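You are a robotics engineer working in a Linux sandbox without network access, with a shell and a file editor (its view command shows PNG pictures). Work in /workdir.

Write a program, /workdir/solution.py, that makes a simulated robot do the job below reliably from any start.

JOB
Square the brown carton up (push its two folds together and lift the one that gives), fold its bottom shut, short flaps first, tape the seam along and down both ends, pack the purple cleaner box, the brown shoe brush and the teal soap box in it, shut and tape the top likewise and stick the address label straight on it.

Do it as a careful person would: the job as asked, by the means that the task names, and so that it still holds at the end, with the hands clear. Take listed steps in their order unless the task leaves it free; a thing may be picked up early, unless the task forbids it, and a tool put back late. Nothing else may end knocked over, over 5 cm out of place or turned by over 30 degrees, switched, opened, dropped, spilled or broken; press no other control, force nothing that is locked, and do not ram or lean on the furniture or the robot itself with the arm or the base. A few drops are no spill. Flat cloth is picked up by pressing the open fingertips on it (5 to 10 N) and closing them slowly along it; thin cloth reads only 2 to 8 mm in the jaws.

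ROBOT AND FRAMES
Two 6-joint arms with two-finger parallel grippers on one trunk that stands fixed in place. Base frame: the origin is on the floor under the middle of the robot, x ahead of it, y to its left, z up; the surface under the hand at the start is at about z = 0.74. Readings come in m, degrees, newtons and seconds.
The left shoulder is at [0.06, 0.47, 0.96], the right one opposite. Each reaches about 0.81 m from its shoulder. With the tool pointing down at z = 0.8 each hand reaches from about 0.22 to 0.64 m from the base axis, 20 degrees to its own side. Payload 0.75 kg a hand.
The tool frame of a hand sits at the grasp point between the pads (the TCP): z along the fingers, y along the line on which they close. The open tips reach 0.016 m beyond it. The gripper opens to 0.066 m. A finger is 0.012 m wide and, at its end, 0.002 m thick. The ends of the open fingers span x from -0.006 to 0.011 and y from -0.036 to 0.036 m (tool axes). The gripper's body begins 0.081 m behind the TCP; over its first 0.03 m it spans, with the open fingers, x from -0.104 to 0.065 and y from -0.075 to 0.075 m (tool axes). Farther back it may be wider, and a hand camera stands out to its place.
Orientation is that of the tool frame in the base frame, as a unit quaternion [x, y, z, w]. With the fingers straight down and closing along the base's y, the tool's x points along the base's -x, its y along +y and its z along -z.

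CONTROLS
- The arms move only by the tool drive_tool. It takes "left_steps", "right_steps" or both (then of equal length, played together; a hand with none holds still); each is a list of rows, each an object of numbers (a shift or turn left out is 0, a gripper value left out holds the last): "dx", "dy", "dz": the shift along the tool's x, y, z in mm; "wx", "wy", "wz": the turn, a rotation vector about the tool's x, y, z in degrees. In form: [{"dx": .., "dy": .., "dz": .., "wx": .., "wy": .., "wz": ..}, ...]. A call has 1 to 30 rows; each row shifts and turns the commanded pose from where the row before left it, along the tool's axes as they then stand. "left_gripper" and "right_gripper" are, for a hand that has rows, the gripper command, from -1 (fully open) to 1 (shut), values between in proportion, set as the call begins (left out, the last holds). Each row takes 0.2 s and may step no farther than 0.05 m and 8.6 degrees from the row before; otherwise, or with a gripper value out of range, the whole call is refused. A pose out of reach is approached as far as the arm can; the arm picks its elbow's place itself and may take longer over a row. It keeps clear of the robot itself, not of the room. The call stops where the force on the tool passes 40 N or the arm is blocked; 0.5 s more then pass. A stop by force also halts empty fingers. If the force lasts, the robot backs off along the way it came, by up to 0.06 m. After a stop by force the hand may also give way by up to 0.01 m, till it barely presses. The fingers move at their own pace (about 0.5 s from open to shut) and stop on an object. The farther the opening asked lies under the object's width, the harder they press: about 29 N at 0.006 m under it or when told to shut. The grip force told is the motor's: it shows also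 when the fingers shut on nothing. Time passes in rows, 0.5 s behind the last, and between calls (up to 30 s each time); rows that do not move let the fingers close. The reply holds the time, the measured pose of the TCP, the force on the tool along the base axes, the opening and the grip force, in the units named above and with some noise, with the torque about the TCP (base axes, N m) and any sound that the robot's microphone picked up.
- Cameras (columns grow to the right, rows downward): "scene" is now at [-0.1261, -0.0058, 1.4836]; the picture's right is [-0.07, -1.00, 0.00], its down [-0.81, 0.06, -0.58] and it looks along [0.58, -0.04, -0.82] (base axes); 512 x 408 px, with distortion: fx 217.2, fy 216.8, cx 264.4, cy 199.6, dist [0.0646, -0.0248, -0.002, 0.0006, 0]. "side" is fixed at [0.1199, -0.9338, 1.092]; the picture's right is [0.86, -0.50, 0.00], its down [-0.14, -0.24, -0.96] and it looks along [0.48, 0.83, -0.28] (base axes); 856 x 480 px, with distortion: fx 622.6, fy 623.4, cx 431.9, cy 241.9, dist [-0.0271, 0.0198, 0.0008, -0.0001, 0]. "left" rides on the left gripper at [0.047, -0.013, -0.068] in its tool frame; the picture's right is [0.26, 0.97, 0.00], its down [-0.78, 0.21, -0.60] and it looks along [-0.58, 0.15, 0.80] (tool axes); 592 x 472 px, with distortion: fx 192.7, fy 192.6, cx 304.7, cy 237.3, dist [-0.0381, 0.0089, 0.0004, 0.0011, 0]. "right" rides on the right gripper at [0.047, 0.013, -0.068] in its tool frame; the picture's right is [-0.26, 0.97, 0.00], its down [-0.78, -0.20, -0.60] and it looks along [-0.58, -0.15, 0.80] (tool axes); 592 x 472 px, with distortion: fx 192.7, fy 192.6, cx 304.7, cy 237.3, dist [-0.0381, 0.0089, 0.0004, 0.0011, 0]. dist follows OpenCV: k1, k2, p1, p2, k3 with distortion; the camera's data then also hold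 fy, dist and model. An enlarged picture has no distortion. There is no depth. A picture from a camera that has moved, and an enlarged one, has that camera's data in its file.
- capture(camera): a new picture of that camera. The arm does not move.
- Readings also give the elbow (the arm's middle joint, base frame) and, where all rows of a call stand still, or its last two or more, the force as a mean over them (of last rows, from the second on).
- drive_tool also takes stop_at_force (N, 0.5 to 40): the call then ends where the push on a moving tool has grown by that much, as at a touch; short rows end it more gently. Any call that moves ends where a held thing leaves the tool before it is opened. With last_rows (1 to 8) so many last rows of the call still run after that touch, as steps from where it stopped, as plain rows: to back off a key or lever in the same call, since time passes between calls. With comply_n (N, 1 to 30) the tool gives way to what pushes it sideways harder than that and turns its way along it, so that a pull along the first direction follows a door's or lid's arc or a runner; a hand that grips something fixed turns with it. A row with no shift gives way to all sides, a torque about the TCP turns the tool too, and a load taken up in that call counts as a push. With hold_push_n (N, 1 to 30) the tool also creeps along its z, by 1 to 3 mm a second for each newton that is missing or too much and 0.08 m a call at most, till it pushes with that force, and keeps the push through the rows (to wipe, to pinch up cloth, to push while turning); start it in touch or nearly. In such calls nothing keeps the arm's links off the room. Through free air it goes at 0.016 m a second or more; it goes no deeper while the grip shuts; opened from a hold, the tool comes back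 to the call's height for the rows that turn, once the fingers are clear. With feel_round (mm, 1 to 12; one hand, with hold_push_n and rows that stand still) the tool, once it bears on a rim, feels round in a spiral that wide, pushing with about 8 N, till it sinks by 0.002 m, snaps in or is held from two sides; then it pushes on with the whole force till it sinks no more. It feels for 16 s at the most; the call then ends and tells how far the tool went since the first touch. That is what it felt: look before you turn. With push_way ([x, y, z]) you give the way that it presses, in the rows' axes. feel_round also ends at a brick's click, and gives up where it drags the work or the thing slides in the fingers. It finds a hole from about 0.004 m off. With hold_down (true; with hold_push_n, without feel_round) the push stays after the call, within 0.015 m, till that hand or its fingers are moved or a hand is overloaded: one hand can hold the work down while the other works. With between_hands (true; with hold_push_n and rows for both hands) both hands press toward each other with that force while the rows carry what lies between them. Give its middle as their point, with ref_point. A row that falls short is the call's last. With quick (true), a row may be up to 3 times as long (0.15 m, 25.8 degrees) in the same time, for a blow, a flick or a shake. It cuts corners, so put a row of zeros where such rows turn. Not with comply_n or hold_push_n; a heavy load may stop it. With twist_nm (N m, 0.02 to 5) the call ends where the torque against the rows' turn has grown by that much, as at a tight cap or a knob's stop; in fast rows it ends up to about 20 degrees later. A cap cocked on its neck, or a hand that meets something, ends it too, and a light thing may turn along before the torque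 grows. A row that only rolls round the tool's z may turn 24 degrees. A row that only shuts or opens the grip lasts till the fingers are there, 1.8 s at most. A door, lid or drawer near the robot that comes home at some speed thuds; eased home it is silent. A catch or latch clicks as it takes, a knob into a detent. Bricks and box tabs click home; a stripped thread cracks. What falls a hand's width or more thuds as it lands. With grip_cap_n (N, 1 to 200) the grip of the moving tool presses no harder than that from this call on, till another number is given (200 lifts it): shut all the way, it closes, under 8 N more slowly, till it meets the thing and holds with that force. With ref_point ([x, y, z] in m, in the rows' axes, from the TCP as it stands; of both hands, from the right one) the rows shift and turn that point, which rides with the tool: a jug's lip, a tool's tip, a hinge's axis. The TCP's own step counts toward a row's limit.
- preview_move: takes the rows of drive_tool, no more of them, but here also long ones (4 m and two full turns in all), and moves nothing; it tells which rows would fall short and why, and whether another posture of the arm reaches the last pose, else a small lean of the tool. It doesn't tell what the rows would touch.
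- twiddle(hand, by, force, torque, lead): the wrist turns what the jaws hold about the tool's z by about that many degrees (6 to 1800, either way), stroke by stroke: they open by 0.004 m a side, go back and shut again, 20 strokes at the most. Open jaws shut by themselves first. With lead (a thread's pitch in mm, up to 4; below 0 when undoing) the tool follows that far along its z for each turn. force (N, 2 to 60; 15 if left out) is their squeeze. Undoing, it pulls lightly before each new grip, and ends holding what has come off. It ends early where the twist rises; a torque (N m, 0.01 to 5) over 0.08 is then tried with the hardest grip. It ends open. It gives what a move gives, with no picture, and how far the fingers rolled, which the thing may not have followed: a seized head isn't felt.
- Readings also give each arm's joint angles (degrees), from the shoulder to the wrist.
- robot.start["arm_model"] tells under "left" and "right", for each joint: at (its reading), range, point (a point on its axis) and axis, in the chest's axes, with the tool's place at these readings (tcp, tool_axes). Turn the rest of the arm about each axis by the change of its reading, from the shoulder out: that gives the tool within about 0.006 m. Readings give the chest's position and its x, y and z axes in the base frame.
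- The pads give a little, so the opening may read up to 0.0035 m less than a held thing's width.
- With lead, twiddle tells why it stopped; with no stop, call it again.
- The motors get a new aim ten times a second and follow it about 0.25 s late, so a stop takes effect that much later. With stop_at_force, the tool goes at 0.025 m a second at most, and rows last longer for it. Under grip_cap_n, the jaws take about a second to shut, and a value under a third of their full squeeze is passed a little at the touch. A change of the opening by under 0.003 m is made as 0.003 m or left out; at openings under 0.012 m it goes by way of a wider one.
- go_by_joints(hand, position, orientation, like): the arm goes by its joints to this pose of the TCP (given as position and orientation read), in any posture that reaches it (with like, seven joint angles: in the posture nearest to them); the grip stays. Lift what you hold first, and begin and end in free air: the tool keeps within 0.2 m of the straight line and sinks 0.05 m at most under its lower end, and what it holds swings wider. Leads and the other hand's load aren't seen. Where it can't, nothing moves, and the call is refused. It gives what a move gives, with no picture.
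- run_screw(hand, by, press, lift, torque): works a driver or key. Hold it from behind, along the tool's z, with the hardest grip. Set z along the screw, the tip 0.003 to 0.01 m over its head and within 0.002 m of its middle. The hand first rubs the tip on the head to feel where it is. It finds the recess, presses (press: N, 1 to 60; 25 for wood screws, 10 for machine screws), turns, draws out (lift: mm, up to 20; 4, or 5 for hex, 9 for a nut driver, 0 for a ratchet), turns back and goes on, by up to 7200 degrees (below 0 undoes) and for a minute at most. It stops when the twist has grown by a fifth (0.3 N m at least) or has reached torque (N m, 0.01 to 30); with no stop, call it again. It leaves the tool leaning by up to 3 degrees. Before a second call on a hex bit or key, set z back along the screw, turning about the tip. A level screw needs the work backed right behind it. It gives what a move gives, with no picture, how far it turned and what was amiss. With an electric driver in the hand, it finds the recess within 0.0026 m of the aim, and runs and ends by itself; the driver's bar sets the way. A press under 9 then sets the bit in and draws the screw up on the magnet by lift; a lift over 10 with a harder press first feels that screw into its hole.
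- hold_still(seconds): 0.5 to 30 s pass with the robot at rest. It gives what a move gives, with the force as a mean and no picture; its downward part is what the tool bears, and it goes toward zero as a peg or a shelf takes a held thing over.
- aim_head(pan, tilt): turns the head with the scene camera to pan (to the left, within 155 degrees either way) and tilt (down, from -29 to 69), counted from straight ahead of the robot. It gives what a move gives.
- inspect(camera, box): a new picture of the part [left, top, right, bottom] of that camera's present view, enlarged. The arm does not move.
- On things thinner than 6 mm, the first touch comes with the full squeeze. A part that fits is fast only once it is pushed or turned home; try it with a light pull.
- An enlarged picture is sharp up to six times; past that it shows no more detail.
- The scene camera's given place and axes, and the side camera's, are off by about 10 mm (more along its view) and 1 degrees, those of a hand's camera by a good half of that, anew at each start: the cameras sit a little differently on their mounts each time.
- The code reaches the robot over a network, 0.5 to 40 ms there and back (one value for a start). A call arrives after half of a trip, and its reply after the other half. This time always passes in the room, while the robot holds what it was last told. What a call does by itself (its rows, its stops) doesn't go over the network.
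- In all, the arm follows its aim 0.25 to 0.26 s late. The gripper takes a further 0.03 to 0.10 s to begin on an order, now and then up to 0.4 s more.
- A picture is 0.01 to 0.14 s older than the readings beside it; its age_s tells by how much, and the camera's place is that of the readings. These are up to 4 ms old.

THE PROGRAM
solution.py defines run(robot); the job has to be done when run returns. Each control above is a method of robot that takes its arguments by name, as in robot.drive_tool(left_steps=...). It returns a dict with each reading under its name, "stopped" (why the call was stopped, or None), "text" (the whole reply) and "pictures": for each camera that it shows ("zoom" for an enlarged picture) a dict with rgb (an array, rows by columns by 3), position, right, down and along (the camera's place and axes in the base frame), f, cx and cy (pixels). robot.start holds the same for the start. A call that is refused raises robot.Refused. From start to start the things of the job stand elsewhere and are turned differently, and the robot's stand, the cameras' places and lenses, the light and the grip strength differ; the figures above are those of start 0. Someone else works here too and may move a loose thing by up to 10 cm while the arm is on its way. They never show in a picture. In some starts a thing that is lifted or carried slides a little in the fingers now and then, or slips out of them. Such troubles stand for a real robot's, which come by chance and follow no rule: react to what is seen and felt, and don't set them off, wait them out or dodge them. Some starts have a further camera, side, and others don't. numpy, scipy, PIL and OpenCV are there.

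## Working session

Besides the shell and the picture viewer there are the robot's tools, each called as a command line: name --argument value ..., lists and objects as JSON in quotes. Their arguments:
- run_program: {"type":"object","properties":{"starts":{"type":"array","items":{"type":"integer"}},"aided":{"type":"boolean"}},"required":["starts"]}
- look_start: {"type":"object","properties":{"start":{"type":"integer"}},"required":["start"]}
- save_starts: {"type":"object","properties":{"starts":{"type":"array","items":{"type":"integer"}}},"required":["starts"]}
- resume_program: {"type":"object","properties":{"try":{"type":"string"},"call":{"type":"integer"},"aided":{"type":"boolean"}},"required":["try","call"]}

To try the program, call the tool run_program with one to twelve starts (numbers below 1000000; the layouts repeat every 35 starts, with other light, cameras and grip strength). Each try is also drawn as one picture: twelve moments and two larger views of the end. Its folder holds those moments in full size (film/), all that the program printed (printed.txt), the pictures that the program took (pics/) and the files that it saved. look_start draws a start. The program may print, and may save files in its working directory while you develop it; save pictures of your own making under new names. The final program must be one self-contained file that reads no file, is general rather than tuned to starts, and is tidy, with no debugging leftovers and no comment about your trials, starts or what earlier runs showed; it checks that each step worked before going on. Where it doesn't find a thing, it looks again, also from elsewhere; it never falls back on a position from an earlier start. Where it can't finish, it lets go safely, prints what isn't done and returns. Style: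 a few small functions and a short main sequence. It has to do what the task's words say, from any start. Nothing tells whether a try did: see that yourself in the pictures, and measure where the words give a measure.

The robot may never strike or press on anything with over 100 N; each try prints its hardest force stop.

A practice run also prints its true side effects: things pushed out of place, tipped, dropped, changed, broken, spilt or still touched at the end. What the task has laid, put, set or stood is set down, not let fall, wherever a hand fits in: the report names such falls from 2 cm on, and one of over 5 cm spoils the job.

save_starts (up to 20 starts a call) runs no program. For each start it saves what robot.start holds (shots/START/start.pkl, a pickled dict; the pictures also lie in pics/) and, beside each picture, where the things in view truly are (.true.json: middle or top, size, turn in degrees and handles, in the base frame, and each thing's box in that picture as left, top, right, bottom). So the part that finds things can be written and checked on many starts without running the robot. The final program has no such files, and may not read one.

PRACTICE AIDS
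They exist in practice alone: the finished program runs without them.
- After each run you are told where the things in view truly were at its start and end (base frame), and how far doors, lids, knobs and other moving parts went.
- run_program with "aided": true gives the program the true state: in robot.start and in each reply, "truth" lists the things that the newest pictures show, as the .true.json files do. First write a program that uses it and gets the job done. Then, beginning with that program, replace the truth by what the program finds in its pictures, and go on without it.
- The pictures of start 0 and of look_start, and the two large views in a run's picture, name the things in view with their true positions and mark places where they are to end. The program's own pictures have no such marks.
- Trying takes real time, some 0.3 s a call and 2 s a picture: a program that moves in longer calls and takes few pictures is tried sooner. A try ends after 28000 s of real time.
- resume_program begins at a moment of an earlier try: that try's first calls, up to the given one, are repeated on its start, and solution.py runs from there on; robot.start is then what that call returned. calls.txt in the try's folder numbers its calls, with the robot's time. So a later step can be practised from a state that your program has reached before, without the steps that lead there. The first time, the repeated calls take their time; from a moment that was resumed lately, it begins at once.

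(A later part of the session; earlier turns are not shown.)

View /workdir/shots/0/pics/000_side.png

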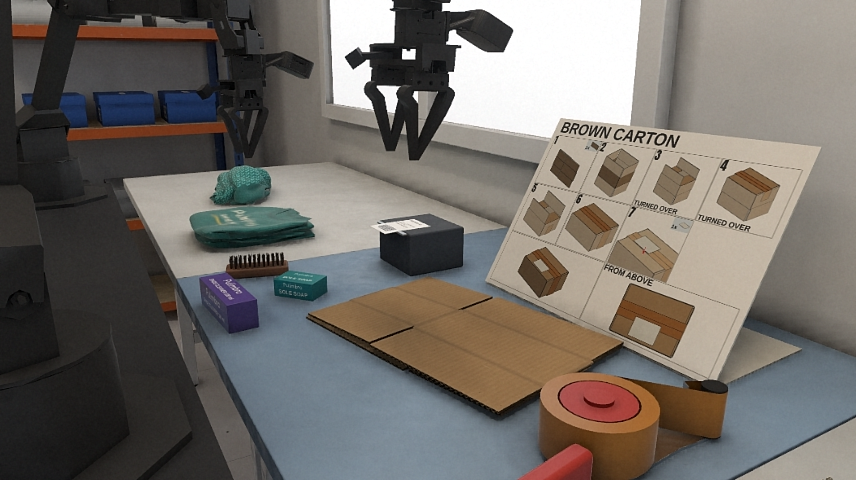

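```bash
cd /workdir; mkdir -p tools view; cat > tools/summ.py <<'E'
import pickle,json,glob,os
import numpy as np
for s in range(35):
    st=pickle.load(open(f'shots/{s}/start.pkl','rb'))
    T={}
    for f in glob.glob(f'shots/{s}/pics/*.true.json'):
        for t in json.load(open(f))['things']: T[t['name']]=t
    print(s, list(st['pictures'].keys()), st['left_position'], st['right_position'], st['chest position'], st['head pan, tilt'], st['arm_model']['left']['point'][1], st['arm_model']['right']['point'][1])
    for n,t in T.items():
        if 'moves' in t: continue
        print('    ',n,t.get('centre',t.get('top')),t.get('size'),t.get('yaw'),t.get('tilt'),t.get('handles',''))
E
python3 tools/summ.py
```

```text
0 ['scene', 'right', 'left', 'side'] [0.3512, 0.0425, 0.9688] [0.4252, -0.3408, 1.014] [0.0, -0.0, 0.9599] [-4.1, 54.8] [0.06, 0.47, 0.0] [0.06, -0.47, 0.0]
     brown carton [0.517, -0.204, 0.742] [0.22, 0.091, 0.004] -77.0 0 
     purple cleaner box [0.281, -0.059, 0.761] [0.135, 0.042, 0.042] -85.0 0 
     brown carton inside [0.478, -0.213, 0.818] [0.208, 0.138] -77.0 None 
     brown shoe brush [0.365, 0.099, 0.756] [0.104, 0.04, 0.033] -15.0 0 
     teal soap box [0.4, -0.028, 0.754] [0.07, 0.045, 0.028] -51.0 0 
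     address label [0.6, 0.016, 0.815] [0.06, 0.09, 0.0] -89.0 0 
     red tape gun [0.474, -0.584, 0.769] [0.307, 0.125, 0.058] 11.0 0 [[0.386, -0.619, 0.769]]
1 ['scene', 'right', 'left', 'side'] [0.3537, 0.2235, 1.0262] [0.2798, -0.0778, 1.0763] [-0.0001, 0.0, 0.9601] [-0.7, 56.8] [0.06, 0.47, 0.0] [0.06, -0.47, 0.0]
     brown carton [0.447, -0.051, 0.742] [0.22, 0.091, 0.004] -87.0 0 
     purple cleaner box [0.304, 0.179, 0.761] [0.135, 0.042, 0.042] -91.0 0 
     brown carton inside [0.408, -0.053, 0.818] [0.208, 0.138] -87.0 None 
     brown shoe brush [0.367, 0.182, 0.756] [0.104, 0.04, 0.033] -89.0 0 
     teal soap box [0.458, 0.2, 0.754] [0.07, 0.045, 0.028] -96.0 0 
     address label [0.563, 0.175, 0.815] [0.06, 0.09, 0.0] -77.0 0 
     label feeder [0.6, 0.183, 0.777] [0.12, 0.118, 0.075] -77.0 0 
     folded teal t-shirt [0.431, 0.517, 0.75] [0.215, 0.244, 0.021] -91.0 0 
2 ['scene', 'right', 'left', 'side'] [0.3093, 0.1721, 1.0529] [0.2692, -0.1071, 1.0693] [-0.0, -0.0, 0.96] [10.5, 56.6] [0.06, 0.47, 0.0] [0.06, -0.47, 0.0]
     purple cleaner box [0.305, 0.14, 0.761] [0.135, 0.042, 0.042] 95.0 0 
     brown carton inside [0.401, -0.066, 0.818] [0.208, 0.138] -88.0 None 
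     brown shoe brush [0.37, 0.12, 0.756] [0.104, 0.04, 0.033] -86.0 0 
     teal soap box [0.449, 0.149, 0.754] [0.07, 0.045, 0.028] -88.0 0 
     address label [0.518, 0.157, 0.815] [0.06, 0.09, 0.0] -93.0 0 
     label feeder [0.556, 0.155, 0.777] [0.12, 0.118, 0.075] -93.0 0 
     folded teal t-shirt [0.431, 0.467, 0.75] [0.215, 0.244, 0.021] -91.0 0 
3 ['scene', 'right', 'left', 'side'] [0.3416, 0.0924, 1.0239] [0.4136, -0.315, 1.074] [0.0, 0.0001, 0.9598] [-6.8, 55.6] [0.06, 0.47, 0.0] [0.06, -0.47, 0.0]
     brown carton [0.418, -0.168, 0.742] [0.22, 0.091, 0.004] -69.0 0 
     purple cleaner box [0.286, 0.036, 0.761] [0.135, 0.042, 0.042] -91.0 0 
     brown carton inside [0.381, -0.182, 0.818] [0.208, 0.138] -69.0 None 
     brown shoe brush [0.378, 0.028, 0.756] [0.104, 0.04, 0.033] -91.0 0 
     teal soap box [0.455, 0.03, 0.754] [0.07, 0.045, 0.028] -2.0 0 
     address label [0.546, 0.045, 0.815] [0.06, 0.09, 0.0] -80.0 0 
     label feeder [0.583, 0.051, 0.777] [0.12, 0.118, 0.075] -80.0 0 
4 ['scene', 'right', 'left', 'side'] [0.3486, 0.0618, 0.9726] [0.3401, -0.2439, 1.033] [-0.0, 0.0, 0.96] [1.6, 56.6] [0.06, 0.47, 0.0] [0.06, -0.47, 0.0]
     brown carton [0.444, -0.171, 0.742] [0.22, 0.091, 0.004] -88.0 0 
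     purple cleaner box [0.288, 0.049, 0.761] [0.135, 0.042, 0.042] -88.0 0 
     brown carton inside [0.404, -0.172, 0.818] [0.208, 0.138] -88.0 None 
     brown shoe brush [0.443, 0.05, 0.756] [0.104, 0.04, 0.033] -116.0 0 
     teal soap box [0.404, 0.187, 0.754] [0.07, 0.045, 0.028] 155.0 0 
     address label [0.551, 0.049, 0.815] [0.06, 0.09, 0.0] -108.0 0 
     label feeder [0.587, 0.037, 0.777] [0.12, 0.118, 0.075] -108.0 0 
5 ['scene', 'right', 'left', 'side'] [0.368, 0.1983, 1.0158] [0.284, -0.0577, 1.03] [0.0, 0.0001, 0.96] [4.0, 45.3] [0.06, 0.47, 0.0] [0.06, -0.47, 0.0]
     brown carton [0.474, -0.001, 0.742] [0.22, 0.091, 0.004] -88.0 0 
     purple cleaner box [0.288, 0.168, 0.761] [0.135, 0.042, 0.042] -93.0 0 
     brown carton inside [0.434, -0.002, 0.818] [0.208, 0.138] -88.0 None 
     brown shoe brush [0.436, 0.203, 0.756] [0.104, 0.04, 0.033] -80.0 0 
     teal soap box [0.297, 0.042, 0.754] [0.07, 0.045, 0.028] -168.0 0 
     address label [0.595, 0.175, 0.815] [0.06, 0.09, 0.0] -94.0 0 
     label feeder [0.633, 0.172, 0.777] [0.12, 0.118, 0.075] -94.0 0 
     folded teal t-shirt [0.428, 0.513, 0.771] [0.215, 0.244, 0.021] -89.0 0 
6 ['scene', 'right', 'left', 'side'] [0.3859, 0.1612, 0.9829] [0.3747, -0.1855, 0.9987] [0.0, 0.0, 0.9601] [10.1, 42.6] [0.06, 0.47, 0.0] [0.06, -0.47, 0.0]
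     brown carton [0.504, -0.121, 0.742] [0.22, 0.091, 0.004] -90.0 0 
     purple cleaner box [0.422, 0.077, 0.761] [0.135, 0.042, 0.042] 90.0 0 
     brown carton inside [0.464, -0.121, 0.818] [0.208, 0.138] -90.0 None 
     brown shoe brush [0.489, 0.113, 0.756] [0.104, 0.04, 0.033] -91.0 0 
     teal soap box [0.555, 0.101, 0.754] [0.07, 0.045, 0.028] -94.0 0 
     address label [0.619, 0.082, 0.815] [0.06, 0.09, 0.0] -90.0 0 
7 ['scene', 'right', 'left', 'side'] [0.3351, 0.1155, 1.0502] [0.3367, -0.109, 1.0066] [0.0, 0.0002, 0.9599] [-16.2, 52.4] [0.06, 0.47, 0.0] [0.06, -0.47, 0.0]
     brown carton [0.427, -0.095, 0.742] [0.22, 0.091, 0.004] -79.0 0 
     purple cleaner box [0.294, 0.14, 0.761] [0.135, 0.042, 0.042] -81.0 0 
     brown carton inside [0.389, -0.103, 0.818] [0.208, 0.138] -79.0 None 
     brown shoe brush [0.407, 0.169, 0.756] [0.104, 0.04, 0.033] -98.0 0 
     teal soap box [0.482, 0.084, 0.754] [0.07, 0.045, 0.028] -77.0 0 
     address label [0.567, 0.118, 0.815] [0.06, 0.09, 0.0] -86.0 0 
     label feeder [0.605, 0.121, 0.777] [0.12, 0.118, 0.075] -86.0 0 
     red tape gun [0.422, -0.428, 0.769] [0.307, 0.125, 0.058] 11.0 0 [[0.334, -0.464, 0.769]]
8 ['scene', 'right', 'left', 'side'] [0.3078, 0.1755, 1.0733] [0.269, -0.1081, 1.0784] [0.0001, 0.0001, 0.9602] [-14.5, 48.0] [0.06, 0.47, 0.0] [0.06, -0.47, 0.0]
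     brown carton [0.456, -0.091, 0.742] [0.22, 0.091, 0.004] -116.0 0 
     purple cleaner box [0.308, 0.15, 0.761] [0.135, 0.042, 0.042] -91.0 0 
     brown carton inside [0.421, -0.074, 0.818] [0.208, 0.138] -116.0 None 
     brown shoe brush [0.376, 0.128, 0.756] [0.104, 0.04, 0.033] -94.0 0 
     teal soap box [0.45, 0.195, 0.754] [0.07, 0.045, 0.028] -84.0 0 
     address label [0.552, 0.175, 0.815] [0.06, 0.09, 0.0] -75.0 0 
     label feeder [0.589, 0.184, 0.777] [0.12, 0.118, 0.075] -75.0 0 
9 ['scene', 'right', 'left', 'side'] [0.2815, 0.0703, 1.0678] [0.3531, -0.2249, 1.0351] [-0.0001, 0.0, 0.9601] [-15.8, 46.2] [0.06, 0.47, 0.0] [0.06, -0.47, 0.0]
     brown carton [0.383, -0.148, 0.742] [0.22, 0.091, 0.004] -82.0 0 
     purple cleaner box [0.284, 0.102, 0.761] [0.135, 0.042, 0.042] -88.0 0 
     brown carton inside [0.344, -0.154, 0.818] [0.208, 0.138] -82.0 None 
     brown shoe brush [0.355, 0.051, 0.756] [0.104, 0.04, 0.033] -84.0 0 
     teal soap box [0.456, 0.088, 0.754] [0.07, 0.045, 0.028] -87.0 0 
     address label [0.54, 0.04, 0.815] [0.06, 0.09, 0.0] -74.0 0 
     red tape gun [0.446, -0.52, 0.769] [0.307, 0.125, 0.058] 14.0 0 [[0.359, -0.559, 0.769]]
     label feeder [0.576, 0.05, 0.777] [0.12, 0.118, 0.075] -74.0 0 
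10 ['scene', 'right', 'left', 'side'] [0.2808, 0.0736, 1.0713] [0.3627, -0.2094, 1.0362] [-0.0001, -0.0002, 0.96] [-9.8, 45.3] [0.06, 0.47, 0.0] [0.06, -0.47, 0.0]
     purple cleaner box [0.315, 0.173, 0.761] [0.135, 0.042, 0.042] -95.0 0 
     brown carton inside [0.398, -0.145, 0.818] [0.208, 0.138] -90.0 None 
     brown shoe brush [0.436, 0.168, 0.756] [0.104, 0.04, 0.033] 1.0 0 
     teal soap box [0.453, 0.07, 0.754] [0.07, 0.045, 0.028] -95.0 0 
     address label [0.536, 0.08, 0.815] [0.06, 0.09, 0.0] -90.0 0 
     label feeder [0.574, 0.08, 0.777] [0.12, 0.118, 0.075] -90.0 0 
     red tape gun [0.447, -0.526, 0.769] [0.307, 0.125, 0.058] 10.0 0 [[0.358, -0.559, 0.769]]
11 ['scene', 'right', 'left', 'side'] [0.3964, 0.225, 1.0004] [0.3383, -0.1039, 1.0462] [-0.0001, -0.0, 0.96] [-7.4, 43.6] [0.06, 0.47, 0.0] [0.06, -0.47, 0.0]
     brown carton [0.429, -0.056, 0.742] [0.22, 0.091, 0.004] -101.0 0 
     purple cleaner box [0.326, 0.147, 0.761] [0.135, 0.042, 0.042] 82.0 0 
     brown carton inside [0.39, -0.048, 0.818] [0.208, 0.138] -101.0 None 
     brown shoe brush [0.44, 0.273, 0.756] [0.104, 0.04, 0.033] 158.0 0 
     teal soap box [0.441, 0.136, 0.754] [0.07, 0.045, 0.028] -132.0 0 
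     address label [0.56, 0.193, 0.815] [0.06, 0.09, 0.0] -79.0 0 
     label feeder [0.597, 0.2, 0.777] [0.12, 0.118, 0.075] -79.0 0 
     folded teal t-shirt [0.428, 0.513, 0.771] [0.215, 0.244, 0.021] -89.0 0 
12 ['scene', 'right', 'left', 'side'] [0.3759, 0.1837, 1.0148] [0.3218, -0.1473, 1.0438] [-0.0, -0.0, 0.96] [17.2, 43.9] [0.06, 0.47, 0.0] [0.06, -0.47, 0.0]
     brown carton [0.488, -0.095, 0.742] [0.22, 0.091, 0.004] -90.0 0 
     purple cleaner box [0.339, 0.135, 0.761] [0.135, 0.042, 0.042] -111.0 0 
     brown carton inside [0.448, -0.095, 0.818] [0.208, 0.138] -90.0 None 
     brown shoe brush [0.431, 0.13, 0.756] [0.104, 0.04, 0.033] -93.0 0 
     teal soap box [0.503, 0.12, 0.754] [0.07, 0.045, 0.028] -95.0 0 
     address label [0.586, 0.13, 0.815] [0.06, 0.09, 0.0] -90.0 0 
     label feeder [0.624, 0.13, 0.777] [0.12, 0.118, 0.075] -90.0 0 
     folded teal t-shirt [0.478, 0.463, 0.771] [0.215, 0.244, 0.021] -89.0 0 
13 ['scene', 'right', 'left', 'side'] [0.3447, 0.0819, 1.0366] [0.3791, -0.1763, 0.9788] [0.0001, -0.0001, 0.9601] [3.8, 51.0] [0.06, 0.47, 0.0] [0.06, -0.47, 0.0]
     brown carton [0.43, -0.141, 0.742] [0.22, 0.091, 0.004] -74.0 0 
     purple cleaner box [0.335, 0.04, 0.761] [0.135, 0.042, 0.042] -155.0 0 
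     brown carton inside [0.392, -0.151, 0.818] [0.208, 0.138] -74.0 None 
     brown shoe brush [0.345, 0.166, 0.756] [0.104, 0.04, 0.033] 56.0 0 
     teal soap box [0.446, 0.072, 0.754] [0.07, 0.045, 0.028] -89.0 0 
     address label [0.555, 0.068, 0.815] [0.06, 0.09, 0.0] -73.0 0 
14 ['scene', 'right', 'left', 'side'] [0.2898, -0.0058, 1.0448] [0.3829, -0.3762, 1.0763] [0.0, 0.0002, 0.96] [-26.2, 59.0] [0.06, 0.47, 0.0] [0.06, -0.47, 0.0]
     brown carton [0.43, -0.288, 0.742] [0.22, 0.091, 0.004] -112.0 0 
     purple cleaner box [0.308, -0.053, 0.761] [0.135, 0.042, 0.042] -78.0 0 
     brown carton inside [0.393, -0.273, 0.818] [0.208, 0.138] -112.0 None 
     brown shoe brush [0.383, -0.035, 0.756] [0.104, 0.04, 0.033] -90.0 0 
     teal soap box [0.466, 0.02, 0.754] [0.07, 0.045, 0.028] 163.0 0 
     address label [0.581, -0.005, 0.815] [0.06, 0.09, 0.0] -99.0 0 
     red tape gun [0.481, -0.591, 0.769] [0.307, 0.125, 0.058] 20.0 0 [[0.399, -0.639, 0.769]]
15 ['scene', 'right', 'left', 'side'] [0.3759, 0.1833, 1.0184] [0.3349, -0.1149, 1.0537] [-0.0, 0.0, 0.9601] [4.6, 59.6] [0.06, 0.47, 0.0] [0.06, -0.47, 0.0]
     brown carton [0.438, -0.055, 0.742] [0.22, 0.091, 0.004] -97.0 0 
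     purple cleaner box [0.279, 0.065, 0.761] [0.135, 0.042, 0.042] 91.0 0 
     brown carton inside [0.398, -0.05, 0.818] [0.208, 0.138] -97.0 None 
     brown shoe brush [0.373, 0.135, 0.756] [0.104, 0.04, 0.033] 71.0 0 
     teal soap box [0.461, 0.153, 0.754] [0.07, 0.045, 0.028] 84.0 0 
     address label [0.573, 0.191, 0.815] [0.06, 0.09, 0.0] -85.0 0 
     label feeder [0.611, 0.194, 0.777] [0.12, 0.118, 0.075] -85.0 0 
16 ['scene', 'right', 'left', 'side'] [0.3518, 0.0416, 1.0186] [0.3853, -0.3349, 0.9886] [0.0001, 0.0001, 0.9599] [-1.3, 48.4] [0.06, 0.47, 0.0] [0.06, -0.47, 0.0]
     brown carton [0.438, -0.195, 0.742] [0.22, 0.091, 0.004] -90.0 0 
     purple cleaner box [0.305, 0.001, 0.761] [0.135, 0.042, 0.042] 100.0 0 
     brown carton inside [0.398, -0.195, 0.818] [0.208, 0.138] -90.0 None 
     brown shoe brush [0.417, 0.127, 0.756] [0.104, 0.04, 0.033] 122.0 0 
     teal soap box [0.398, 0.007, 0.754] [0.07, 0.045, 0.028] 82.0 0 
     address label [0.536, 0.03, 0.815] [0.06, 0.09, 0.0] -90.0 0 
     label feeder [0.574, 0.03, 0.777] [0.12, 0.118, 0.075] -90.0 0 
     red tape gun [0.447, -0.576, 0.769] [0.307, 0.125, 0.058] 10.0 0 [[0.358, -0.609, 0.769]]
17 ['scene', 'right', 'left', 'side'] [0.2634, 0.1207, 1.0679] [0.3731, -0.1889, 0.9734] [-0.0002, 0.0, 0.96] [-8.3, 52.4] [0.06, 0.47, 0.0] [0.06, -0.47, 0.0]
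     brown carton [0.453, -0.094, 0.742] [0.22, 0.091, 0.004] -89.0 0 
     purple cleaner box [0.323, 0.135, 0.761] [0.135, 0.042, 0.042] -77.0 0 
     brown carton inside [0.413, -0.094, 0.818] [0.208, 0.138] -89.0 None 
     brown shoe brush [0.459, 0.23, 0.756] [0.104, 0.04, 0.033] 70.0 0 
     teal soap box [0.457, 0.108, 0.754] [0.07, 0.045, 0.028] -114.0 0 
     address label [0.544, 0.139, 0.815] [0.06, 0.09, 0.0] -87.0 0 
     red tape gun [0.487, -0.433, 0.769] [0.307, 0.125, 0.058] 13.0 0 [[0.399, -0.471, 0.769]]
     label feeder [0.582, 0.141, 0.777] [0.12, 0.118, 0.075] -87.0 0 
18 ['scene', 'right', 'left', 'side'] [0.3281, 0.1337, 1.059] [0.367, -0.2006, 1.0299] [0.0002, -0.0001, 0.9601] [-16.5, 50.8] [0.06, 0.47, 0.0] [0.06, -0.47, 0.0]
     brown carton [0.396, -0.125, 0.742] [0.22, 0.091, 0.004] -82.0 0 
     purple cleaner box [0.293, 0.104, 0.761] [0.135, 0.042, 0.042] -81.0 0 
     brown carton inside [0.357, -0.131, 0.818] [0.208, 0.138] -82.0 None 
     brown shoe brush [0.371, 0.085, 0.756] [0.104, 0.04, 0.033] -92.0 0 
     teal soap box [0.457, 0.179, 0.754] [0.07, 0.045, 0.028] 92.0 0 
     address label [0.544, 0.152, 0.815] [0.06, 0.09, 0.0] -91.0 0 
19 ['scene', 'right', 'left', 'side'] [0.3434, 0.0875, 1.0313] [0.3586, -0.3066, 1.0398] [0.0001, -0.0, 0.9601] [-13.0, 43.8] [0.06, 0.47, 0.0] [0.06, -0.47, 0.0]
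     brown carton [0.438, -0.195, 0.742] [0.22, 0.091, 0.004] -90.0 0 
     purple cleaner box [0.38, 0.034, 0.761] [0.135, 0.042, 0.042] 180.0 0 
     brown carton inside [0.398, -0.195, 0.818] [0.208, 0.138] -90.0 None 
     brown shoe brush [0.417, -0.042, 0.756] [0.104, 0.04, 0.033] 171.0 0 
     teal soap box [0.437, 0.128, 0.754] [0.07, 0.045, 0.028] -14.0 0 
     address label [0.536, 0.03, 0.815] [0.06, 0.09, 0.0] -90.0 0 
     label feeder [0.574, 0.03, 0.777] [0.12, 0.118, 0.075] -90.0 0 
20 ['scene', 'right', 'left', 'side'] [0.3488, 0.062, 1.0066] [0.311, -0.1701, 1.0587] [-0.0001, 0.0003, 0.96] [0.4, 49.2] [0.06, 0.47, 0.0] [0.06, -0.47, 0.0]
     purple cleaner box [0.33, -0.074, 0.761] [0.135, 0.042, 0.042] 64.0 0 
     brown carton inside [0.462, -0.174, 0.818] [0.208, 0.138] -96.0 None 
     brown shoe brush [0.341, 0.095, 0.756] [0.104, 0.04, 0.033] -93.0 0 
     teal soap box [0.453, 0.012, 0.754] [0.07, 0.045, 0.028] 104.0 0 
     address label [0.554, 0.046, 0.815] [0.06, 0.09, 0.0] -73.0 0 
     label feeder [0.59, 0.057, 0.777] [0.12, 0.118, 0.075] -73.0 0 
     folded teal t-shirt [0.431, 0.417, 0.75] [0.215, 0.244, 0.021] -91.0 0 
21 ['scene', 'right', 'left', 'side'] [0.3638, 0.2061, 1.0456] [0.2696, -0.1071, 1.0652] [0.0, -0.0, 0.96] [2.9, 45.0] [0.06, 0.47, 0.0] [0.06, -0.47, 0.0]
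     brown carton [0.416, -0.056, 0.742] [0.22, 0.091, 0.004] -104.0 0 
     purple cleaner box [0.285, 0.131, 0.761] [0.135, 0.042, 0.042] 86.0 0 
     brown carton inside [0.377, -0.046, 0.818] [0.208, 0.138] -104.0 None 
     brown shoe brush [0.441, 0.234, 0.756] [0.104, 0.04, 0.033] 113.0 0 
     teal soap box [0.432, 0.114, 0.754] [0.07, 0.045, 0.028] -93.0 0 
     address label [0.546, 0.143, 0.815] [0.06, 0.09, 0.0] -108.0 0 
     label feeder [0.582, 0.132, 0.777] [0.12, 0.118, 0.075] -108.0 0 
     folded teal t-shirt [0.428, 0.463, 0.771] [0.215, 0.244, 0.021] -89.0 0 
22 ['scene', 'right', 'left', 'side'] [0.3891, 0.6179, 0.9366] [0.3807, -0.3533, 1.0501] [-0.0001, 0.0001, 0.96] [-3.6, 41.6] [0.06, 0.47, 0.0] [0.06, -0.47, 0.0]
     brown carton [0.418, -0.253, 0.742] [0.22, 0.091, 0.004] -94.0 0 
     purple cleaner box [0.32, -0.041, 0.761] [0.135, 0.042, 0.042] -96.0 0 
     brown carton inside [0.379, -0.251, 0.818] [0.208, 0.138] -94.0 None 
     brown shoe brush [0.452, -0.056, 0.756] [0.104, 0.04, 0.033] -54.0 0 
     teal soap box [0.448, 0.081, 0.754] [0.07, 0.045, 0.028] 78.0 0 
     address label [0.545, 0.013, 0.815] [0.06, 0.09, 0.0] -89.0 0 
     folded teal t-shirt [0.431, 0.317, 0.75] [0.215, 0.244, 0.021] -91.0 0 
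23 ['scene', 'right', 'left', 'side'] [0.3457, 0.0757, 1.0051] [0.3533, -0.2239, 1.0178] [0.0002, 0.0, 0.9599] [8.1, 56.9] [0.06, 0.47, 0.0] [0.06, -0.47, 0.0]
     brown carton [0.441, -0.16, 0.742] [0.22, 0.091, 0.004] -123.0 0 
     purple cleaner box [0.291, 0.064, 0.761] [0.135, 0.042, 0.042] 94.0 0 
     brown carton inside [0.408, -0.139, 0.818] [0.208, 0.138] -123.0 None 
     brown shoe brush [0.358, 0.088, 0.756] [0.104, 0.04, 0.033] -84.0 0 
     teal soap box [0.446, 0.093, 0.754] [0.07, 0.045, 0.028] -95.0 0 
     address label [0.547, 0.098, 0.815] [0.06, 0.09, 0.0] -110.0 0 
     label feeder [0.583, 0.085, 0.777] [0.12, 0.118, 0.075] -110.0 0 
24 ['scene', 'right', 'left', 'side'] [0.3338, 0.1185, 0.9789] [0.3297, -0.1289, 1.0145] [0.0001, 0.0, 0.9601] [13.7, 39.1] [0.06, 0.47, 0.0] [0.06, -0.47, 0.0]
     purple cleaner box [0.358, 0.135, 0.761] [0.135, 0.042, 0.042] -88.0 0 
     brown carton inside [0.448, -0.095, 0.818] [0.208, 0.138] -90.0 None 
     brown shoe brush [0.417, 0.094, 0.756] [0.104, 0.04, 0.033] 91.0 0 
     teal soap box [0.495, 0.154, 0.754] [0.07, 0.045, 0.028] 94.0 0 
     address label [0.586, 0.13, 0.815] [0.06, 0.09, 0.0] -90.0 0 
     label feeder [0.624, 0.13, 0.777] [0.12, 0.118, 0.075] -90.0 0 
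     folded teal t-shirt [0.481, 0.467, 0.75] [0.215, 0.244, 0.021] -91.0 0 
25 ['scene', 'right', 'left', 'side'] [0.2733, 0.0984, 1.0683] [0.3294, -0.1295, 1.0294] [-0.0, -0.0, 0.96] [10.2, 41.3] [0.06, 0.47, 0.0] [0.06, -0.47, 0.0]
     purple cleaner box [0.336, 0.174, 0.761] [0.135, 0.042, 0.042] 64.0 0 
     brown carton inside [0.398, -0.145, 0.818] [0.208, 0.138] -90.0 None 
     brown shoe brush [0.381, 0.035, 0.756] [0.104, 0.04, 0.033] -77.0 0 
     teal soap box [0.457, 0.182, 0.754] [0.07, 0.045, 0.028] -155.0 0 
     address label [0.536, 0.08, 0.815] [0.06, 0.09, 0.0] -90.0 0 
     label feeder [0.574, 0.08, 0.777] [0.12, 0.118, 0.075] -90.0 0 
26 ['scene', 'right', 'left', 'side'] [0.3799, 0.1758, 0.9985] [0.3248, -0.1412, 1.0586] [-0.0, -0.0003, 0.9602] [0.3, 56.0] [0.06, 0.47, 0.0] [0.06, -0.47, 0.0]
     purple cleaner box [0.339, 0.146, 0.761] [0.135, 0.042, 0.042] 82.0 0 
     brown carton inside [0.467, -0.1, 0.818] [0.208, 0.138] -96.0 None 
     brown shoe brush [0.408, 0.107, 0.756] [0.104, 0.04, 0.033] 89.0 0 
     teal soap box [0.486, 0.123, 0.754] [0.07, 0.045, 0.028] -96.0 0 
     address label [0.59, 0.159, 0.815] [0.06, 0.09, 0.0] -111.0 0 
     label feeder [0.625, 0.146, 0.777] [0.12, 0.118, 0.075] -111.0 0 
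     folded teal t-shirt [0.481, 0.467, 0.75] [0.215, 0.244, 0.021] -91.0 0 
27 ['scene', 'right', 'left', 'side'] [0.425, 0.2639, 0.9838] [0.3473, -0.0667, 0.9847] [-0.0001, -0.0, 0.9601] [9.1, 54.2] [0.06, 0.47, 0.0] [0.06, -0.47, 0.0]
     brown carton [0.433, -0.01, 0.742] [0.22, 0.091, 0.004] -108.0 0 
     purple cleaner box [0.31, 0.199, 0.761] [0.135, 0.042, 0.042] -75.0 0 
     brown carton inside [0.396, 0.002, 0.818] [0.208, 0.138] -108.0 None 
     brown shoe brush [0.433, 0.253, 0.756] [0.104, 0.04, 0.033] -6.0 0 
     teal soap box [0.48, 0.169, 0.754] [0.07, 0.045, 0.028] 97.0 0 
     address label [0.566, 0.18, 0.815] [0.06, 0.09, 0.0] -78.0 0 
     label feeder [0.603, 0.188, 0.777] [0.12, 0.118, 0.075] -78.0 0 
28 ['scene', 'right', 'left', 'side'] [0.283, 0.0644, 1.0525] [0.3726, -0.1899, 1.025] [0.0, 0.0001, 0.9598] [3.2, 55.8] [0.06, 0.47, 0.0] [0.06, -0.47, 0.0]
     purple cleaner box [0.32, 0.111, 0.761] [0.135, 0.042, 0.042] 95.0 0 
     brown carton inside [0.448, -0.195, 0.818] [0.208, 0.138] -90.0 None 
     brown shoe brush [0.413, 0.121, 0.756] [0.104, 0.04, 0.033] 126.0 0 
     teal soap box [0.502, 0.067, 0.754] [0.07, 0.045, 0.028] 90.0 0 
     address label [0.586, 0.03, 0.815] [0.06, 0.09, 0.0] -90.0 0 
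29 ['scene', 'right', 'left', 'side'] [0.3415, 0.0946, 1.0433] [0.3628, -0.2081, 1.0375] [-0.0, 0.0, 0.9601] [-2.5, 51.9] [0.06, 0.47, 0.0] [0.06, -0.47, 0.0]
     purple cleaner box [0.362, -0.054, 0.761] [0.135, 0.042, 0.042] -115.0 0 
     brown carton inside [0.474, -0.161, 0.818] [0.208, 0.138] -94.0 None 
     brown shoe brush [0.6, 0.13, 0.756] [0.104, 0.04, 0.033] 1.0 0 
     teal soap box [0.448, 0.076, 0.754] [0.07, 0.045, 0.028] -83.0 0 
     address label [0.567, 0.031, 0.815] [0.06, 0.09, 0.0] -89.0 0 
     label feeder [0.605, 0.032, 0.777] [0.12, 0.118, 0.075] -89.0 0 
     folded teal t-shirt [0.478, 0.363, 0.771] [0.215, 0.244, 0.021] -89.0 0 
     red tape gun [0.484, -0.498, 0.769] [0.307, 0.125, 0.058] 14.0 0 [[0.397, -0.538, 0.769]]
30 ['scene', 'right', 'left', 'side'] [0.2805, 0.0744, 1.0596] [0.3786, -0.2452, 0.9875] [0.0001, 0.0, 0.96] [-21.4, 51.7] [0.06, 0.47, 0.0] [0.06, -0.47, 0.0]
     brown carton [0.438, -0.195, 0.742] [0.22, 0.091, 0.004] -90.0 0 
     purple cleaner box [0.308, 0.035, 0.761] [0.135, 0.042, 0.042] -88.0 0 
     brown carton inside [0.398, -0.195, 0.818] [0.208, 0.138] -90.0 None 
     brown shoe brush [0.381, 0.03, 0.756] [0.104, 0.04, 0.033] -93.0 0 
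     teal soap box [0.453, 0.02, 0.754] [0.07, 0.045, 0.028] -95.0 0 
     address label [0.536, 0.03, 0.815] [0.06, 0.09, 0.0] -90.0 0 
     red tape gun [0.447, -0.576, 0.769] [0.307, 0.125, 0.058] 10.0 0 [[0.358, -0.609, 0.769]]
31 ['scene', 'right', 'left', 'side'] [0.3421, 0.0909, 0.9831] [0.3356, -0.2502, 1.0556] [0.0, 0.0002, 0.96] [-12.1, 55.2] [0.06, 0.47, 0.0] [0.06, -0.47, 0.0]
     brown carton [0.493, -0.229, 0.742] [0.22, 0.091, 0.004] -102.0 0 
     purple cleaner box [0.343, 0.053, 0.761] [0.135, 0.042, 0.042] -85.0 0 
     brown carton inside [0.455, -0.221, 0.818] [0.208, 0.138] -102.0 None 
     brown shoe brush [0.459, 0.078, 0.756] [0.104, 0.04, 0.033] 149.0 0 
     teal soap box [0.442, -0.045, 0.754] [0.07, 0.045, 0.028] -79.0 0 
     address label [0.6, 0.039, 0.815] [0.06, 0.09, 0.0] -107.0 0 
     folded teal t-shirt [0.481, 0.367, 0.75] [0.215, 0.244, 0.021] -91.0 0 
     label feeder [0.636, 0.028, 0.777] [0.12, 0.118, 0.075] -107.0 0 
32 ['scene', 'right', 'left', 'side'] [0.2858, 0.0509, 1.0538] [0.3454, -0.2364, 1.0542] [0.0002, 0.0001, 0.9601] [-6.1, 43.9] [0.06, 0.47, 0.0] [0.06, -0.47, 0.0]
     brown carton [0.473, -0.228, 0.742] [0.22, 0.091, 0.004] -80.0 0 
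     purple cleaner box [0.36, 0.003, 0.761] [0.135, 0.042, 0.042] -83.0 0 
     brown carton inside [0.434, -0.235, 0.818] [0.208, 0.138] -80.0 None 
     brown shoe brush [0.497, 0.109, 0.756] [0.104, 0.04, 0.033] 62.0 0 
     teal soap box [0.479, -0.026, 0.754] [0.07, 0.045, 0.028] 96.0 0 
     address label [0.608, 0.058, 0.815] [0.06, 0.09, 0.0] -103.0 0 
33 ['scene', 'right', 'left', 'side'] [0.3798, 0.1746, 0.9817] [0.3241, -0.144, 1.0618] [0.0001, -0.0, 0.96] [-11.0, 56.0] [0.06, 0.47, 0.0] [0.06, -0.47, 0.0]
     brown carton [0.447, -0.13, 0.742] [0.22, 0.091, 0.004] -105.0 0 
     purple cleaner box [0.278, 0.151, 0.761] [0.135, 0.042, 0.042] 89.0 0 
     brown carton inside [0.409, -0.119, 0.818] [0.208, 0.138] -105.0 None 
     brown shoe brush [0.383, 0.138, 0.756] [0.104, 0.04, 0.033] -79.0 0 
     teal soap box [0.453, 0.07, 0.754] [0.07, 0.045, 0.028] -95.0 0 
     address label [0.536, 0.08, 0.815] [0.06, 0.09, 0.0] -90.0 0 
     label feeder [0.574, 0.08, 0.777] [0.12, 0.118, 0.075] -90.0 0 
     folded teal t-shirt [0.431, 0.417, 0.75] [0.215, 0.244, 0.021] -91.0 0 
34 ['scene', 'right', 'left', 'side'] [0.2833, 0.0608, 1.0731] [0.3642, -0.2052, 1.0159] [-0.0003, -0.0001, 0.96] [-9.7, 58.8] [0.06, 0.47, 0.0] [0.06, -0.47, 0.0]
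     brown carton [0.395, -0.144, 0.742] [0.22, 0.091, 0.004] -84.0 0 
     purple cleaner box [0.298, 0.086, 0.761] [0.135, 0.042, 0.042] -78.0 0 
     brown carton inside [0.356, -0.149, 0.818] [0.208, 0.138] -84.0 None 
     brown shoe brush [0.404, 0.103, 0.756] [0.104, 0.04, 0.033] -91.0 0 
     teal soap box [0.474, 0.051, 0.754] [0.07, 0.045, 0.028] -91.0 0 
     address label [0.563, -0.019, 0.815] [0.06, 0.09, 0.0] -88.0 0 
     label feeder [0.601, -0.018, 0.777] [0.12, 0.118, 0.075] -88.0 0 
     red tape gun [0.434, -0.521, 0.769] [0.307, 0.125, 0.058] 18.0 0 [[0.351, -0.567, 0.769]]
```

```bash
cd /workdir; cat > tools/mont.py <<'E'
import sys
from PIL import Image, ImageDraw
def mont(files,out,cols,size=None,crop=None,labels=None):
    ims=[Image.open(f).convert('RGB') if isinstance(f,str) else f for f in files]
    if crop: ims=[i.crop(crop) for i in ims]
    if size: ims=[i.resize(size,Image.LANCZOS) for i in ims]
    w=max(i.width for i in ims);h=max(i.height for i in ims)
    rows=(len(ims)+cols-1)//cols
    M=Image.new('RGB',(w*cols,h*rows))
    d=ImageDraw.Draw(M)
    for k,i in enumerate(ims):
        M.paste(i,((k%cols)*w,(k//cols)*h))
        d.text(((k%cols)*w+3,(k//cols)*h+3),str(labels[k] if labels else k),fill=(255,255,0))
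    M.save(out)
E
python3 -c "
import sys; sys.path.insert(0,'tools')
from mont import mont
mont([f'shots/{s}/pics/000_scene.png' for s in range(12)],'view/m1.png',3,size=(640,340),crop=(100,60,484,264))
"
```

```text
(no output)
```

View /workdir/view/m1.png

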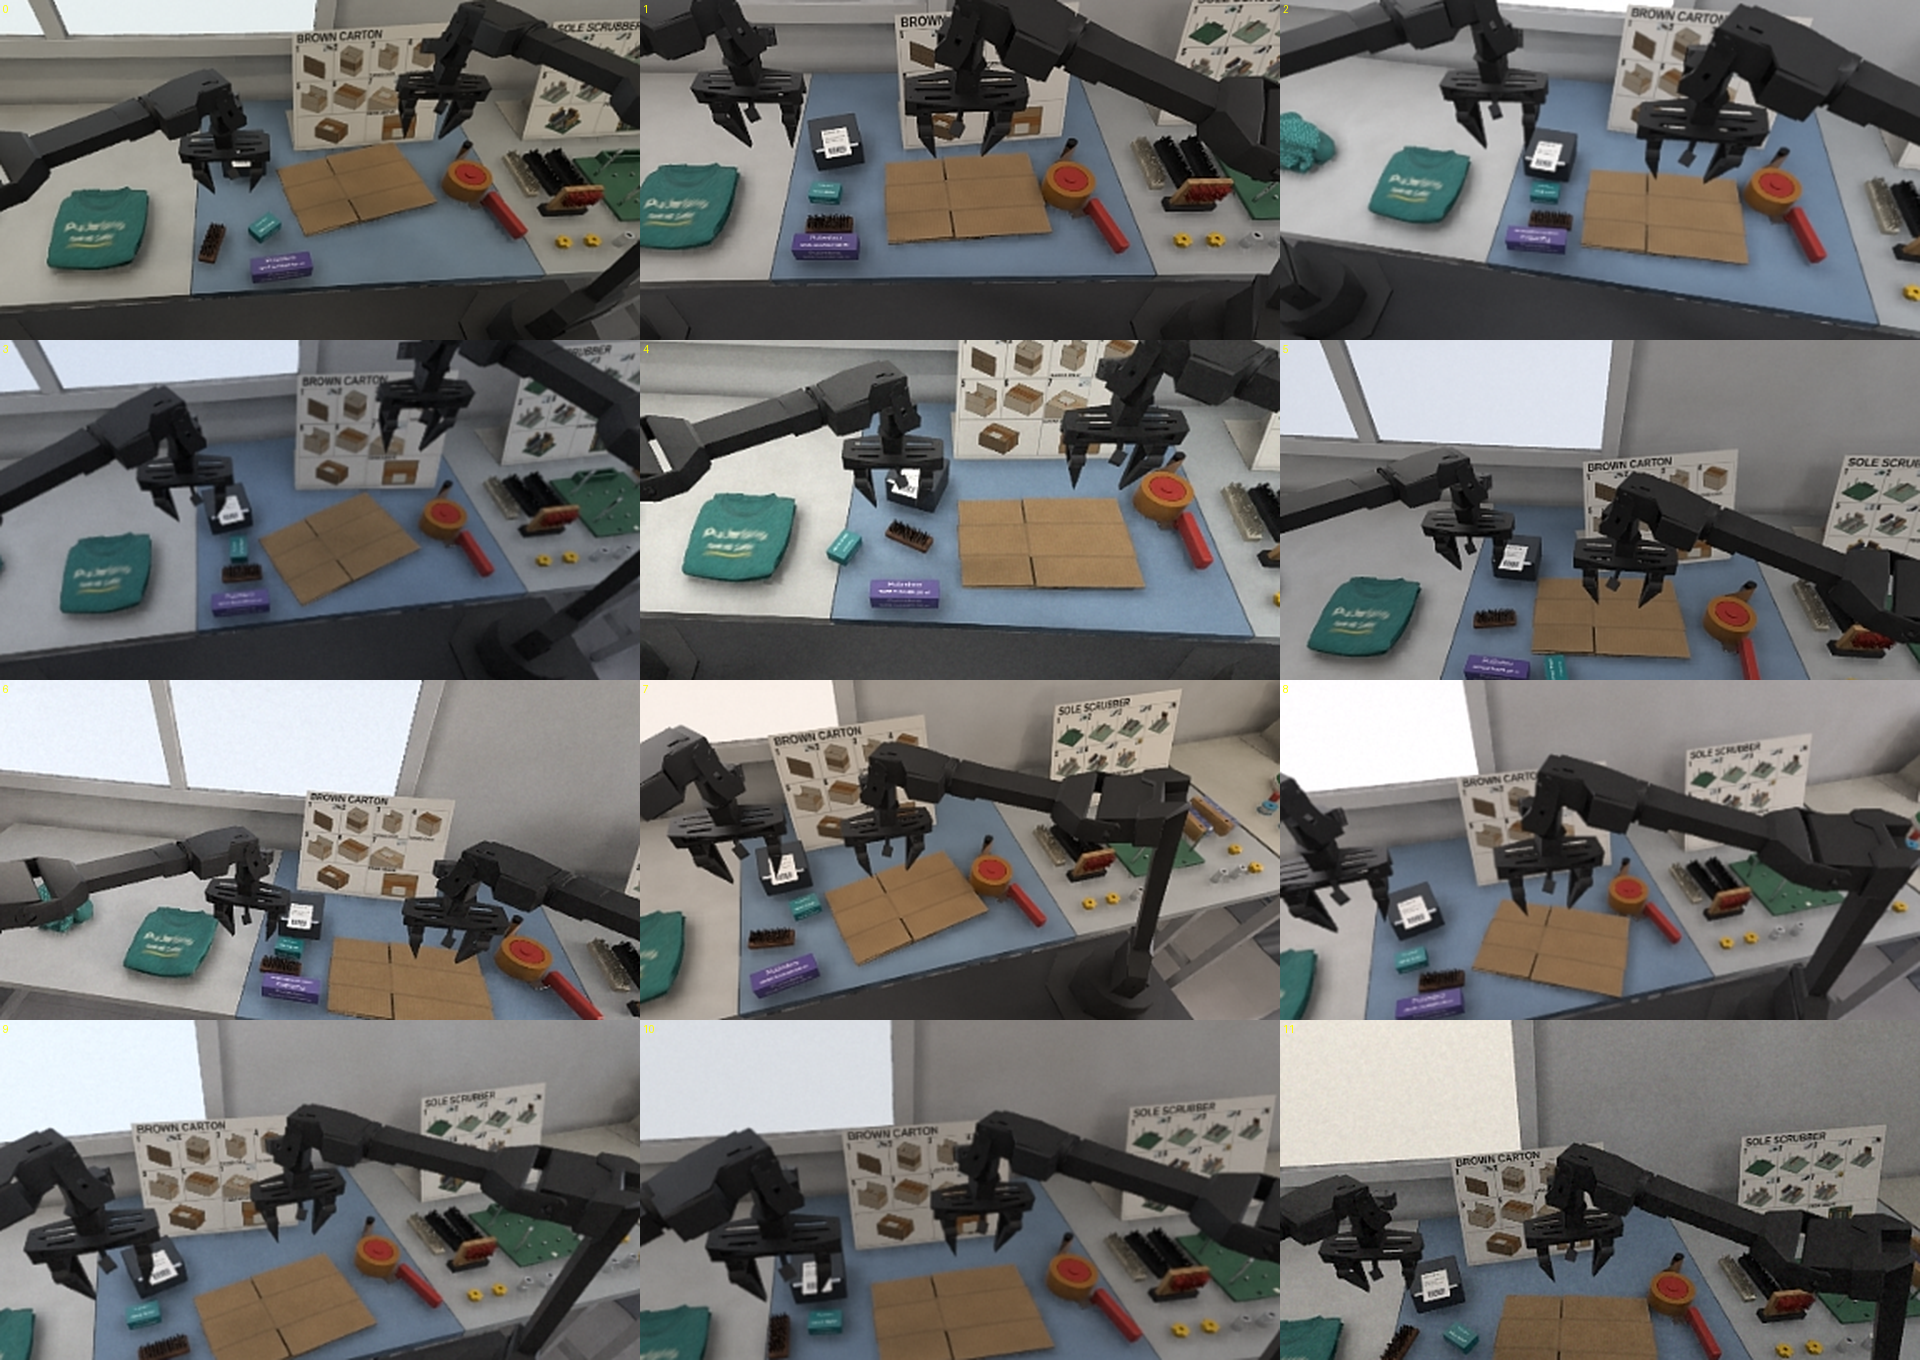

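```bash
cd /workdir; cat > solution.py <<'E'
import time, numpy as np
def run(robot):
    t=time.time()
    print([a for a in dir(robot) if not a.startswith('_')])
    for cam,box in [('side',[480,110,830,390]),('side',[520,125,680,245]),('side',[660,130,820,250]),('side',[490,215,700,370]),('side',[500,340,760,480]),('side',[350,195,480,290]),('side',[290,260,640,430]),('side',[185,235,345,345]),('side',[330,20,520,170]),
       ('scene',[345,135,435,210]),('right',[80,130,250,260])]:
        r=robot.inspect(camera=cam,box=box)
        p=r['pictures']; print(list(p), {k:(v.shape if k=='rgb' else v) for k,v in p['zoom'].items()}, time.time()-t)
    print(r['text'])
    r=robot.drive_tool(left_steps=[{'dz':-10}]); print(r['text']); print(r.keys(), list(r['pictures']), time.time()-t)
    r=robot.hold_still(seconds=0.5); print(r['text']); print(r.keys(), time.time()-t)
    r=robot.preview_move(left_steps=[{'dz':-100},{'dx':-500}]); print(r['text']); print(r.keys(), time.time()-t)
    r=robot.aim_head(pan=-20,tilt=50); print(r['text']); print(r.keys(),list(r['pictures']), time.time()-t)
    r=robot.capture(camera='scene'); print(r['text']); print(r.keys(),list(r['pictures']), time.time()-t)
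    print(r['truth'])
E
```

```text
(no output)
```

run_program --starts '[0]' --aided true

```text
start 0: the program ran to its end; ended at 3 s after 16 calls; force stops 0; side effects: none; picture: runs/003_start0/film.png
truly, at the start (base frame, m): brown carton middle [0.517, -0.204, 0.742], turned -77.0 degrees; purple cleaner box middle [0.281, -0.059, 0.761], turned -85.0 degrees; brown carton inside top [0.478, -0.213, 0.818], turned -77.0 degrees; brown shoe brush middle [0.365, 0.099, 0.756], turned -15.0 degrees; teal soap box middle [0.4, -0.028, 0.754], turned -51.0 degrees; address label middle [0.6, 0.016, 0.815], turned -89.0 degrees; brown carton back bottom flap middle [0.469, -0.369, 0.751], turned to 0.0 degrees (shut 90.0, open 0.0); brown carton right bottom flap middle [0.481, -0.403, 0.744], turned to -0.0 degrees (shut 90.0, open 0.0); brown carton back wall middle [0.551, -0.35, 0.751], turned to 178.0 degrees (shut 90.0, open 0.0); brown carton front bottom flap middle [0.435, -0.223, 0.742], turned to 0.0 degrees (shut 90.0, open 0.0); brown carton right wall middle [0.559, -0.385, 0.744], turned to 2.0 degrees (shut 90.0, open 0.0); brown carton left bottom flap middle [0.431, -0.188, 0.748], turned to 0.0 degrees (shut 90.0, open 0.0); brown carton left wall middle [0.509, -0.17, 0.748], turned to 2.0 degrees (shut 90.0, open 0.0); brown carton back top flap middle [0.632, -0.331, 0.751], turned to 0.0 degrees (shut 90.0, open 0.0); brown carton right top flap middle [0.636, -0.366, 0.744], turned to -0.0 degrees (shut 90.0, open 0.0); red tape gun middle [0.474, -0.584, 0.769], turned 11.0 degrees
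truly, at the end (base frame, m): brown carton middle [0.517, -0.204, 0.742], turned -77.0 degrees; purple cleaner box middle [0.281, -0.059, 0.761], turned -85.0 degrees; brown carton inside top [0.478, -0.213, 0.818], turned -77.0 degrees; brown shoe brush middle [0.365, 0.099, 0.756], turned -15.0 degrees; teal soap box middle [0.4, -0.028, 0.754], turned -51.0 degrees; address label middle [0.6, 0.016, 0.815], turned -89.0 degrees; brown carton back bottom flap middle [0.469, -0.369, 0.751], turned to 0.0 degrees (shut 90.0, open 0.0); brown carton right bottom flap middle [0.481, -0.403, 0.744], turned to -0.0 degrees (shut 90.0, open 0.0); brown carton back wall middle [0.551, -0.35, 0.751], turned to 178.0 degrees (shut 90.0, open 0.0); brown carton front bottom flap middle [0.435, -0.223, 0.742], turned to 0.0 degrees (shut 90.0, open 0.0); brown carton right wall middle [0.559, -0.385, 0.744], turned to 2.0 degrees (shut 90.0, open 0.0); brown carton left bottom flap middle [0.431, -0.188, 0.748], turned to 0.0 degrees (shut 90.0, open 0.0); brown carton left wall middle [0.509, -0.17, 0.748], turned to 2.0 degrees (shut 90.0, open 0.0); brown carton back top flap middle [0.632, -0.331, 0.751], turned to 0.0 degrees (shut 90.0, open 0.0); brown carton right top flap middle [0.636, -0.366, 0.744], turned to -0.0 degrees (shut 90.0, open 0.0); red tape gun middle [0.474, -0.584, 0.769], turned 11.0 degrees
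truly, parts that move: brown carton back bottom flap turns from 90 (shut) to 0 (open) degrees: 0 at the start, 0 to 0 on the way, 0 at the end; brown carton right bottom flap turns from 90 (shut) to 0 (open) degrees: -0 at the start, -0 to -0 on the way, -0 at the end; brown carton back wall turns from 90 (shut) to 0 (open) degrees: 178 at the start, 178 to 178 on the way, 178 at the end; brown carton front bottom flap turns from 90 (shut) to 0 (open) degrees: 0 at the start, 0 to 0 on the way, 0 at the end; brown carton right wall turns from 90 (shut) to 0 (open) degrees: 2 at the start, 2 to 2 on the way, 2 at the end; brown carton left bottom flap turns from 90 (shut) to 0 (open) degrees: 0 at the start, 0 to 0 on the way, 0 at the end; brown carton left wall turns from 90 (shut) to 0 (open) degrees: 2 at the start, 2 to 2 on the way, 2 at the end; brown carton back top flap turns from 90 (shut) to 0 (open) degrees: 0 at the start, 0 to 0 on the way, 0 at the end
size': [0.104, 0.04, 0.033], 'yaw': -15.0, 'tilt': 0, 'foot_top_z': [0.74, 0.773]}, {'name': 'teal soap box', 'centre': [0.4, -0.028, 0.754], 'size': [0.07, 0.045, 0.028], 'yaw': -51.0, 'tilt': 0, 'foot_top_z': [0.74, 0.768]}, {'name': 'address label', 'centre': [0.6, 0.016, 0.815], 'size': [0.06, 0.09, 0.0], 'yaw': -89.0, 'tilt': 0, 'foot_top_z': [0.814, 0.816]}, {'name': 'brown carton back bottom flap', 'centre': [0.469, -0.369, 0.751], 'handles': [[0.448, -0.411, 0.751]], 'moves': 'turns', 'axis': [0.23, -0.97, 0.0], 'pivot': [0.506, -0.361, 0.751], 'now': 0.0, 'shut_open': [90.0, 0.0]}, {'name': 'brown carton right bottom flap', 'centre': [0.481, -0.403, 0.744], 'handles': [[0.446, -0.386, 0.744]], 'moves': 'turns', 'axis': [-0.23, 0.97, -0.03], 'pivot': [0.518, -0.394, 0.744], 'now': -0.0, 'shut_open':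 [90.0, 0.0]}, {'name': 'brown carton back wall', 'centre': [0.551, -0.35, 0.751], 'moves': 'turns', 'axis': [-0.97, -0.23, 0.0], 'pivot': [0.576, -0.457, 0.749], 'now': 178.0, 'shut_open': [90.0, 0.0]}, {'name': 'brown carton front bottom flap', 'centre': [0.435, -0.223, 0.742], 'handles': [[0.398, -0.195, 0.742]], 'moves': 'turns', 'axis': [-0.23, 0.97, 0.0], 'pivot': [0.472, -0.215, 0.742], 'now': 0.0, 'shut_open': [90.0, 0.0]}, {'name': 'brown carton right wall', 'centre': [0.559, -0.385, 0.744], 'moves': 'turns', 'axis': [-0.97, -0.23, 0.0], 'pivot': [0.542, -0.311, 0.743], 'now': 2.0, 'shut_open': [90.0, 0.0]}, {'name': 'brown carton left bottom flap', 'centre': [0.431, -0.188, 0.748], 'handles': [[0.407, -0.218, 0.749]], 'moves': 'turns', 'axis': [0.23, -0.97, 0.03], 'pivot': [0.468, -0.179, 0.748], 'now': 0.0, 'shut_open': [90.0, 0.0]}, {'name': 'brown carton left wall', 'centre': [0.509, -0.17, 0.748], 'moves': 'turns', 'axis': [-0.97, -0.23, 0.0], 'pivot': [0.526, -0.243, 0.749], 'now': 2.0, 'shut_open': [90.0, 0.0]}, {'name': 'brown carton back top flap', 'centre': [0.632, -0.331, 0.751], 'handles': [[0.661, -0.325, 0.751]], 'moves': 'turns', 'axis': [-0.23, 0.97, 0.0], 'pivot': [0.595, -0.34, 0.751], 'now': 0.0, 'shut_open': [90.0, 0.0]}, {'name': 'brown carton right top flap', 'centre': [0.636, -0.366, 0.744], 'handles': [[0.665, -0.36, 0.744]], 'moves': 'turns', 'axis': [0.23, -0.97, 0.03], 'pivot': [0.599, -0.375, 0.744], 'now': -0.0, 'shut_open': [90.0, 0.0]}, {'name': 'red tape gun', 'centre': [0.474, -0.584, 0.769], 'size': [0.307, 0.125, 0.058], 'yaw': 11.0, 'tilt': 0, 'foot_top_z': [0.74, 0.798], 'handles': [[0.386, -0.619, 0.769]]}]
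```

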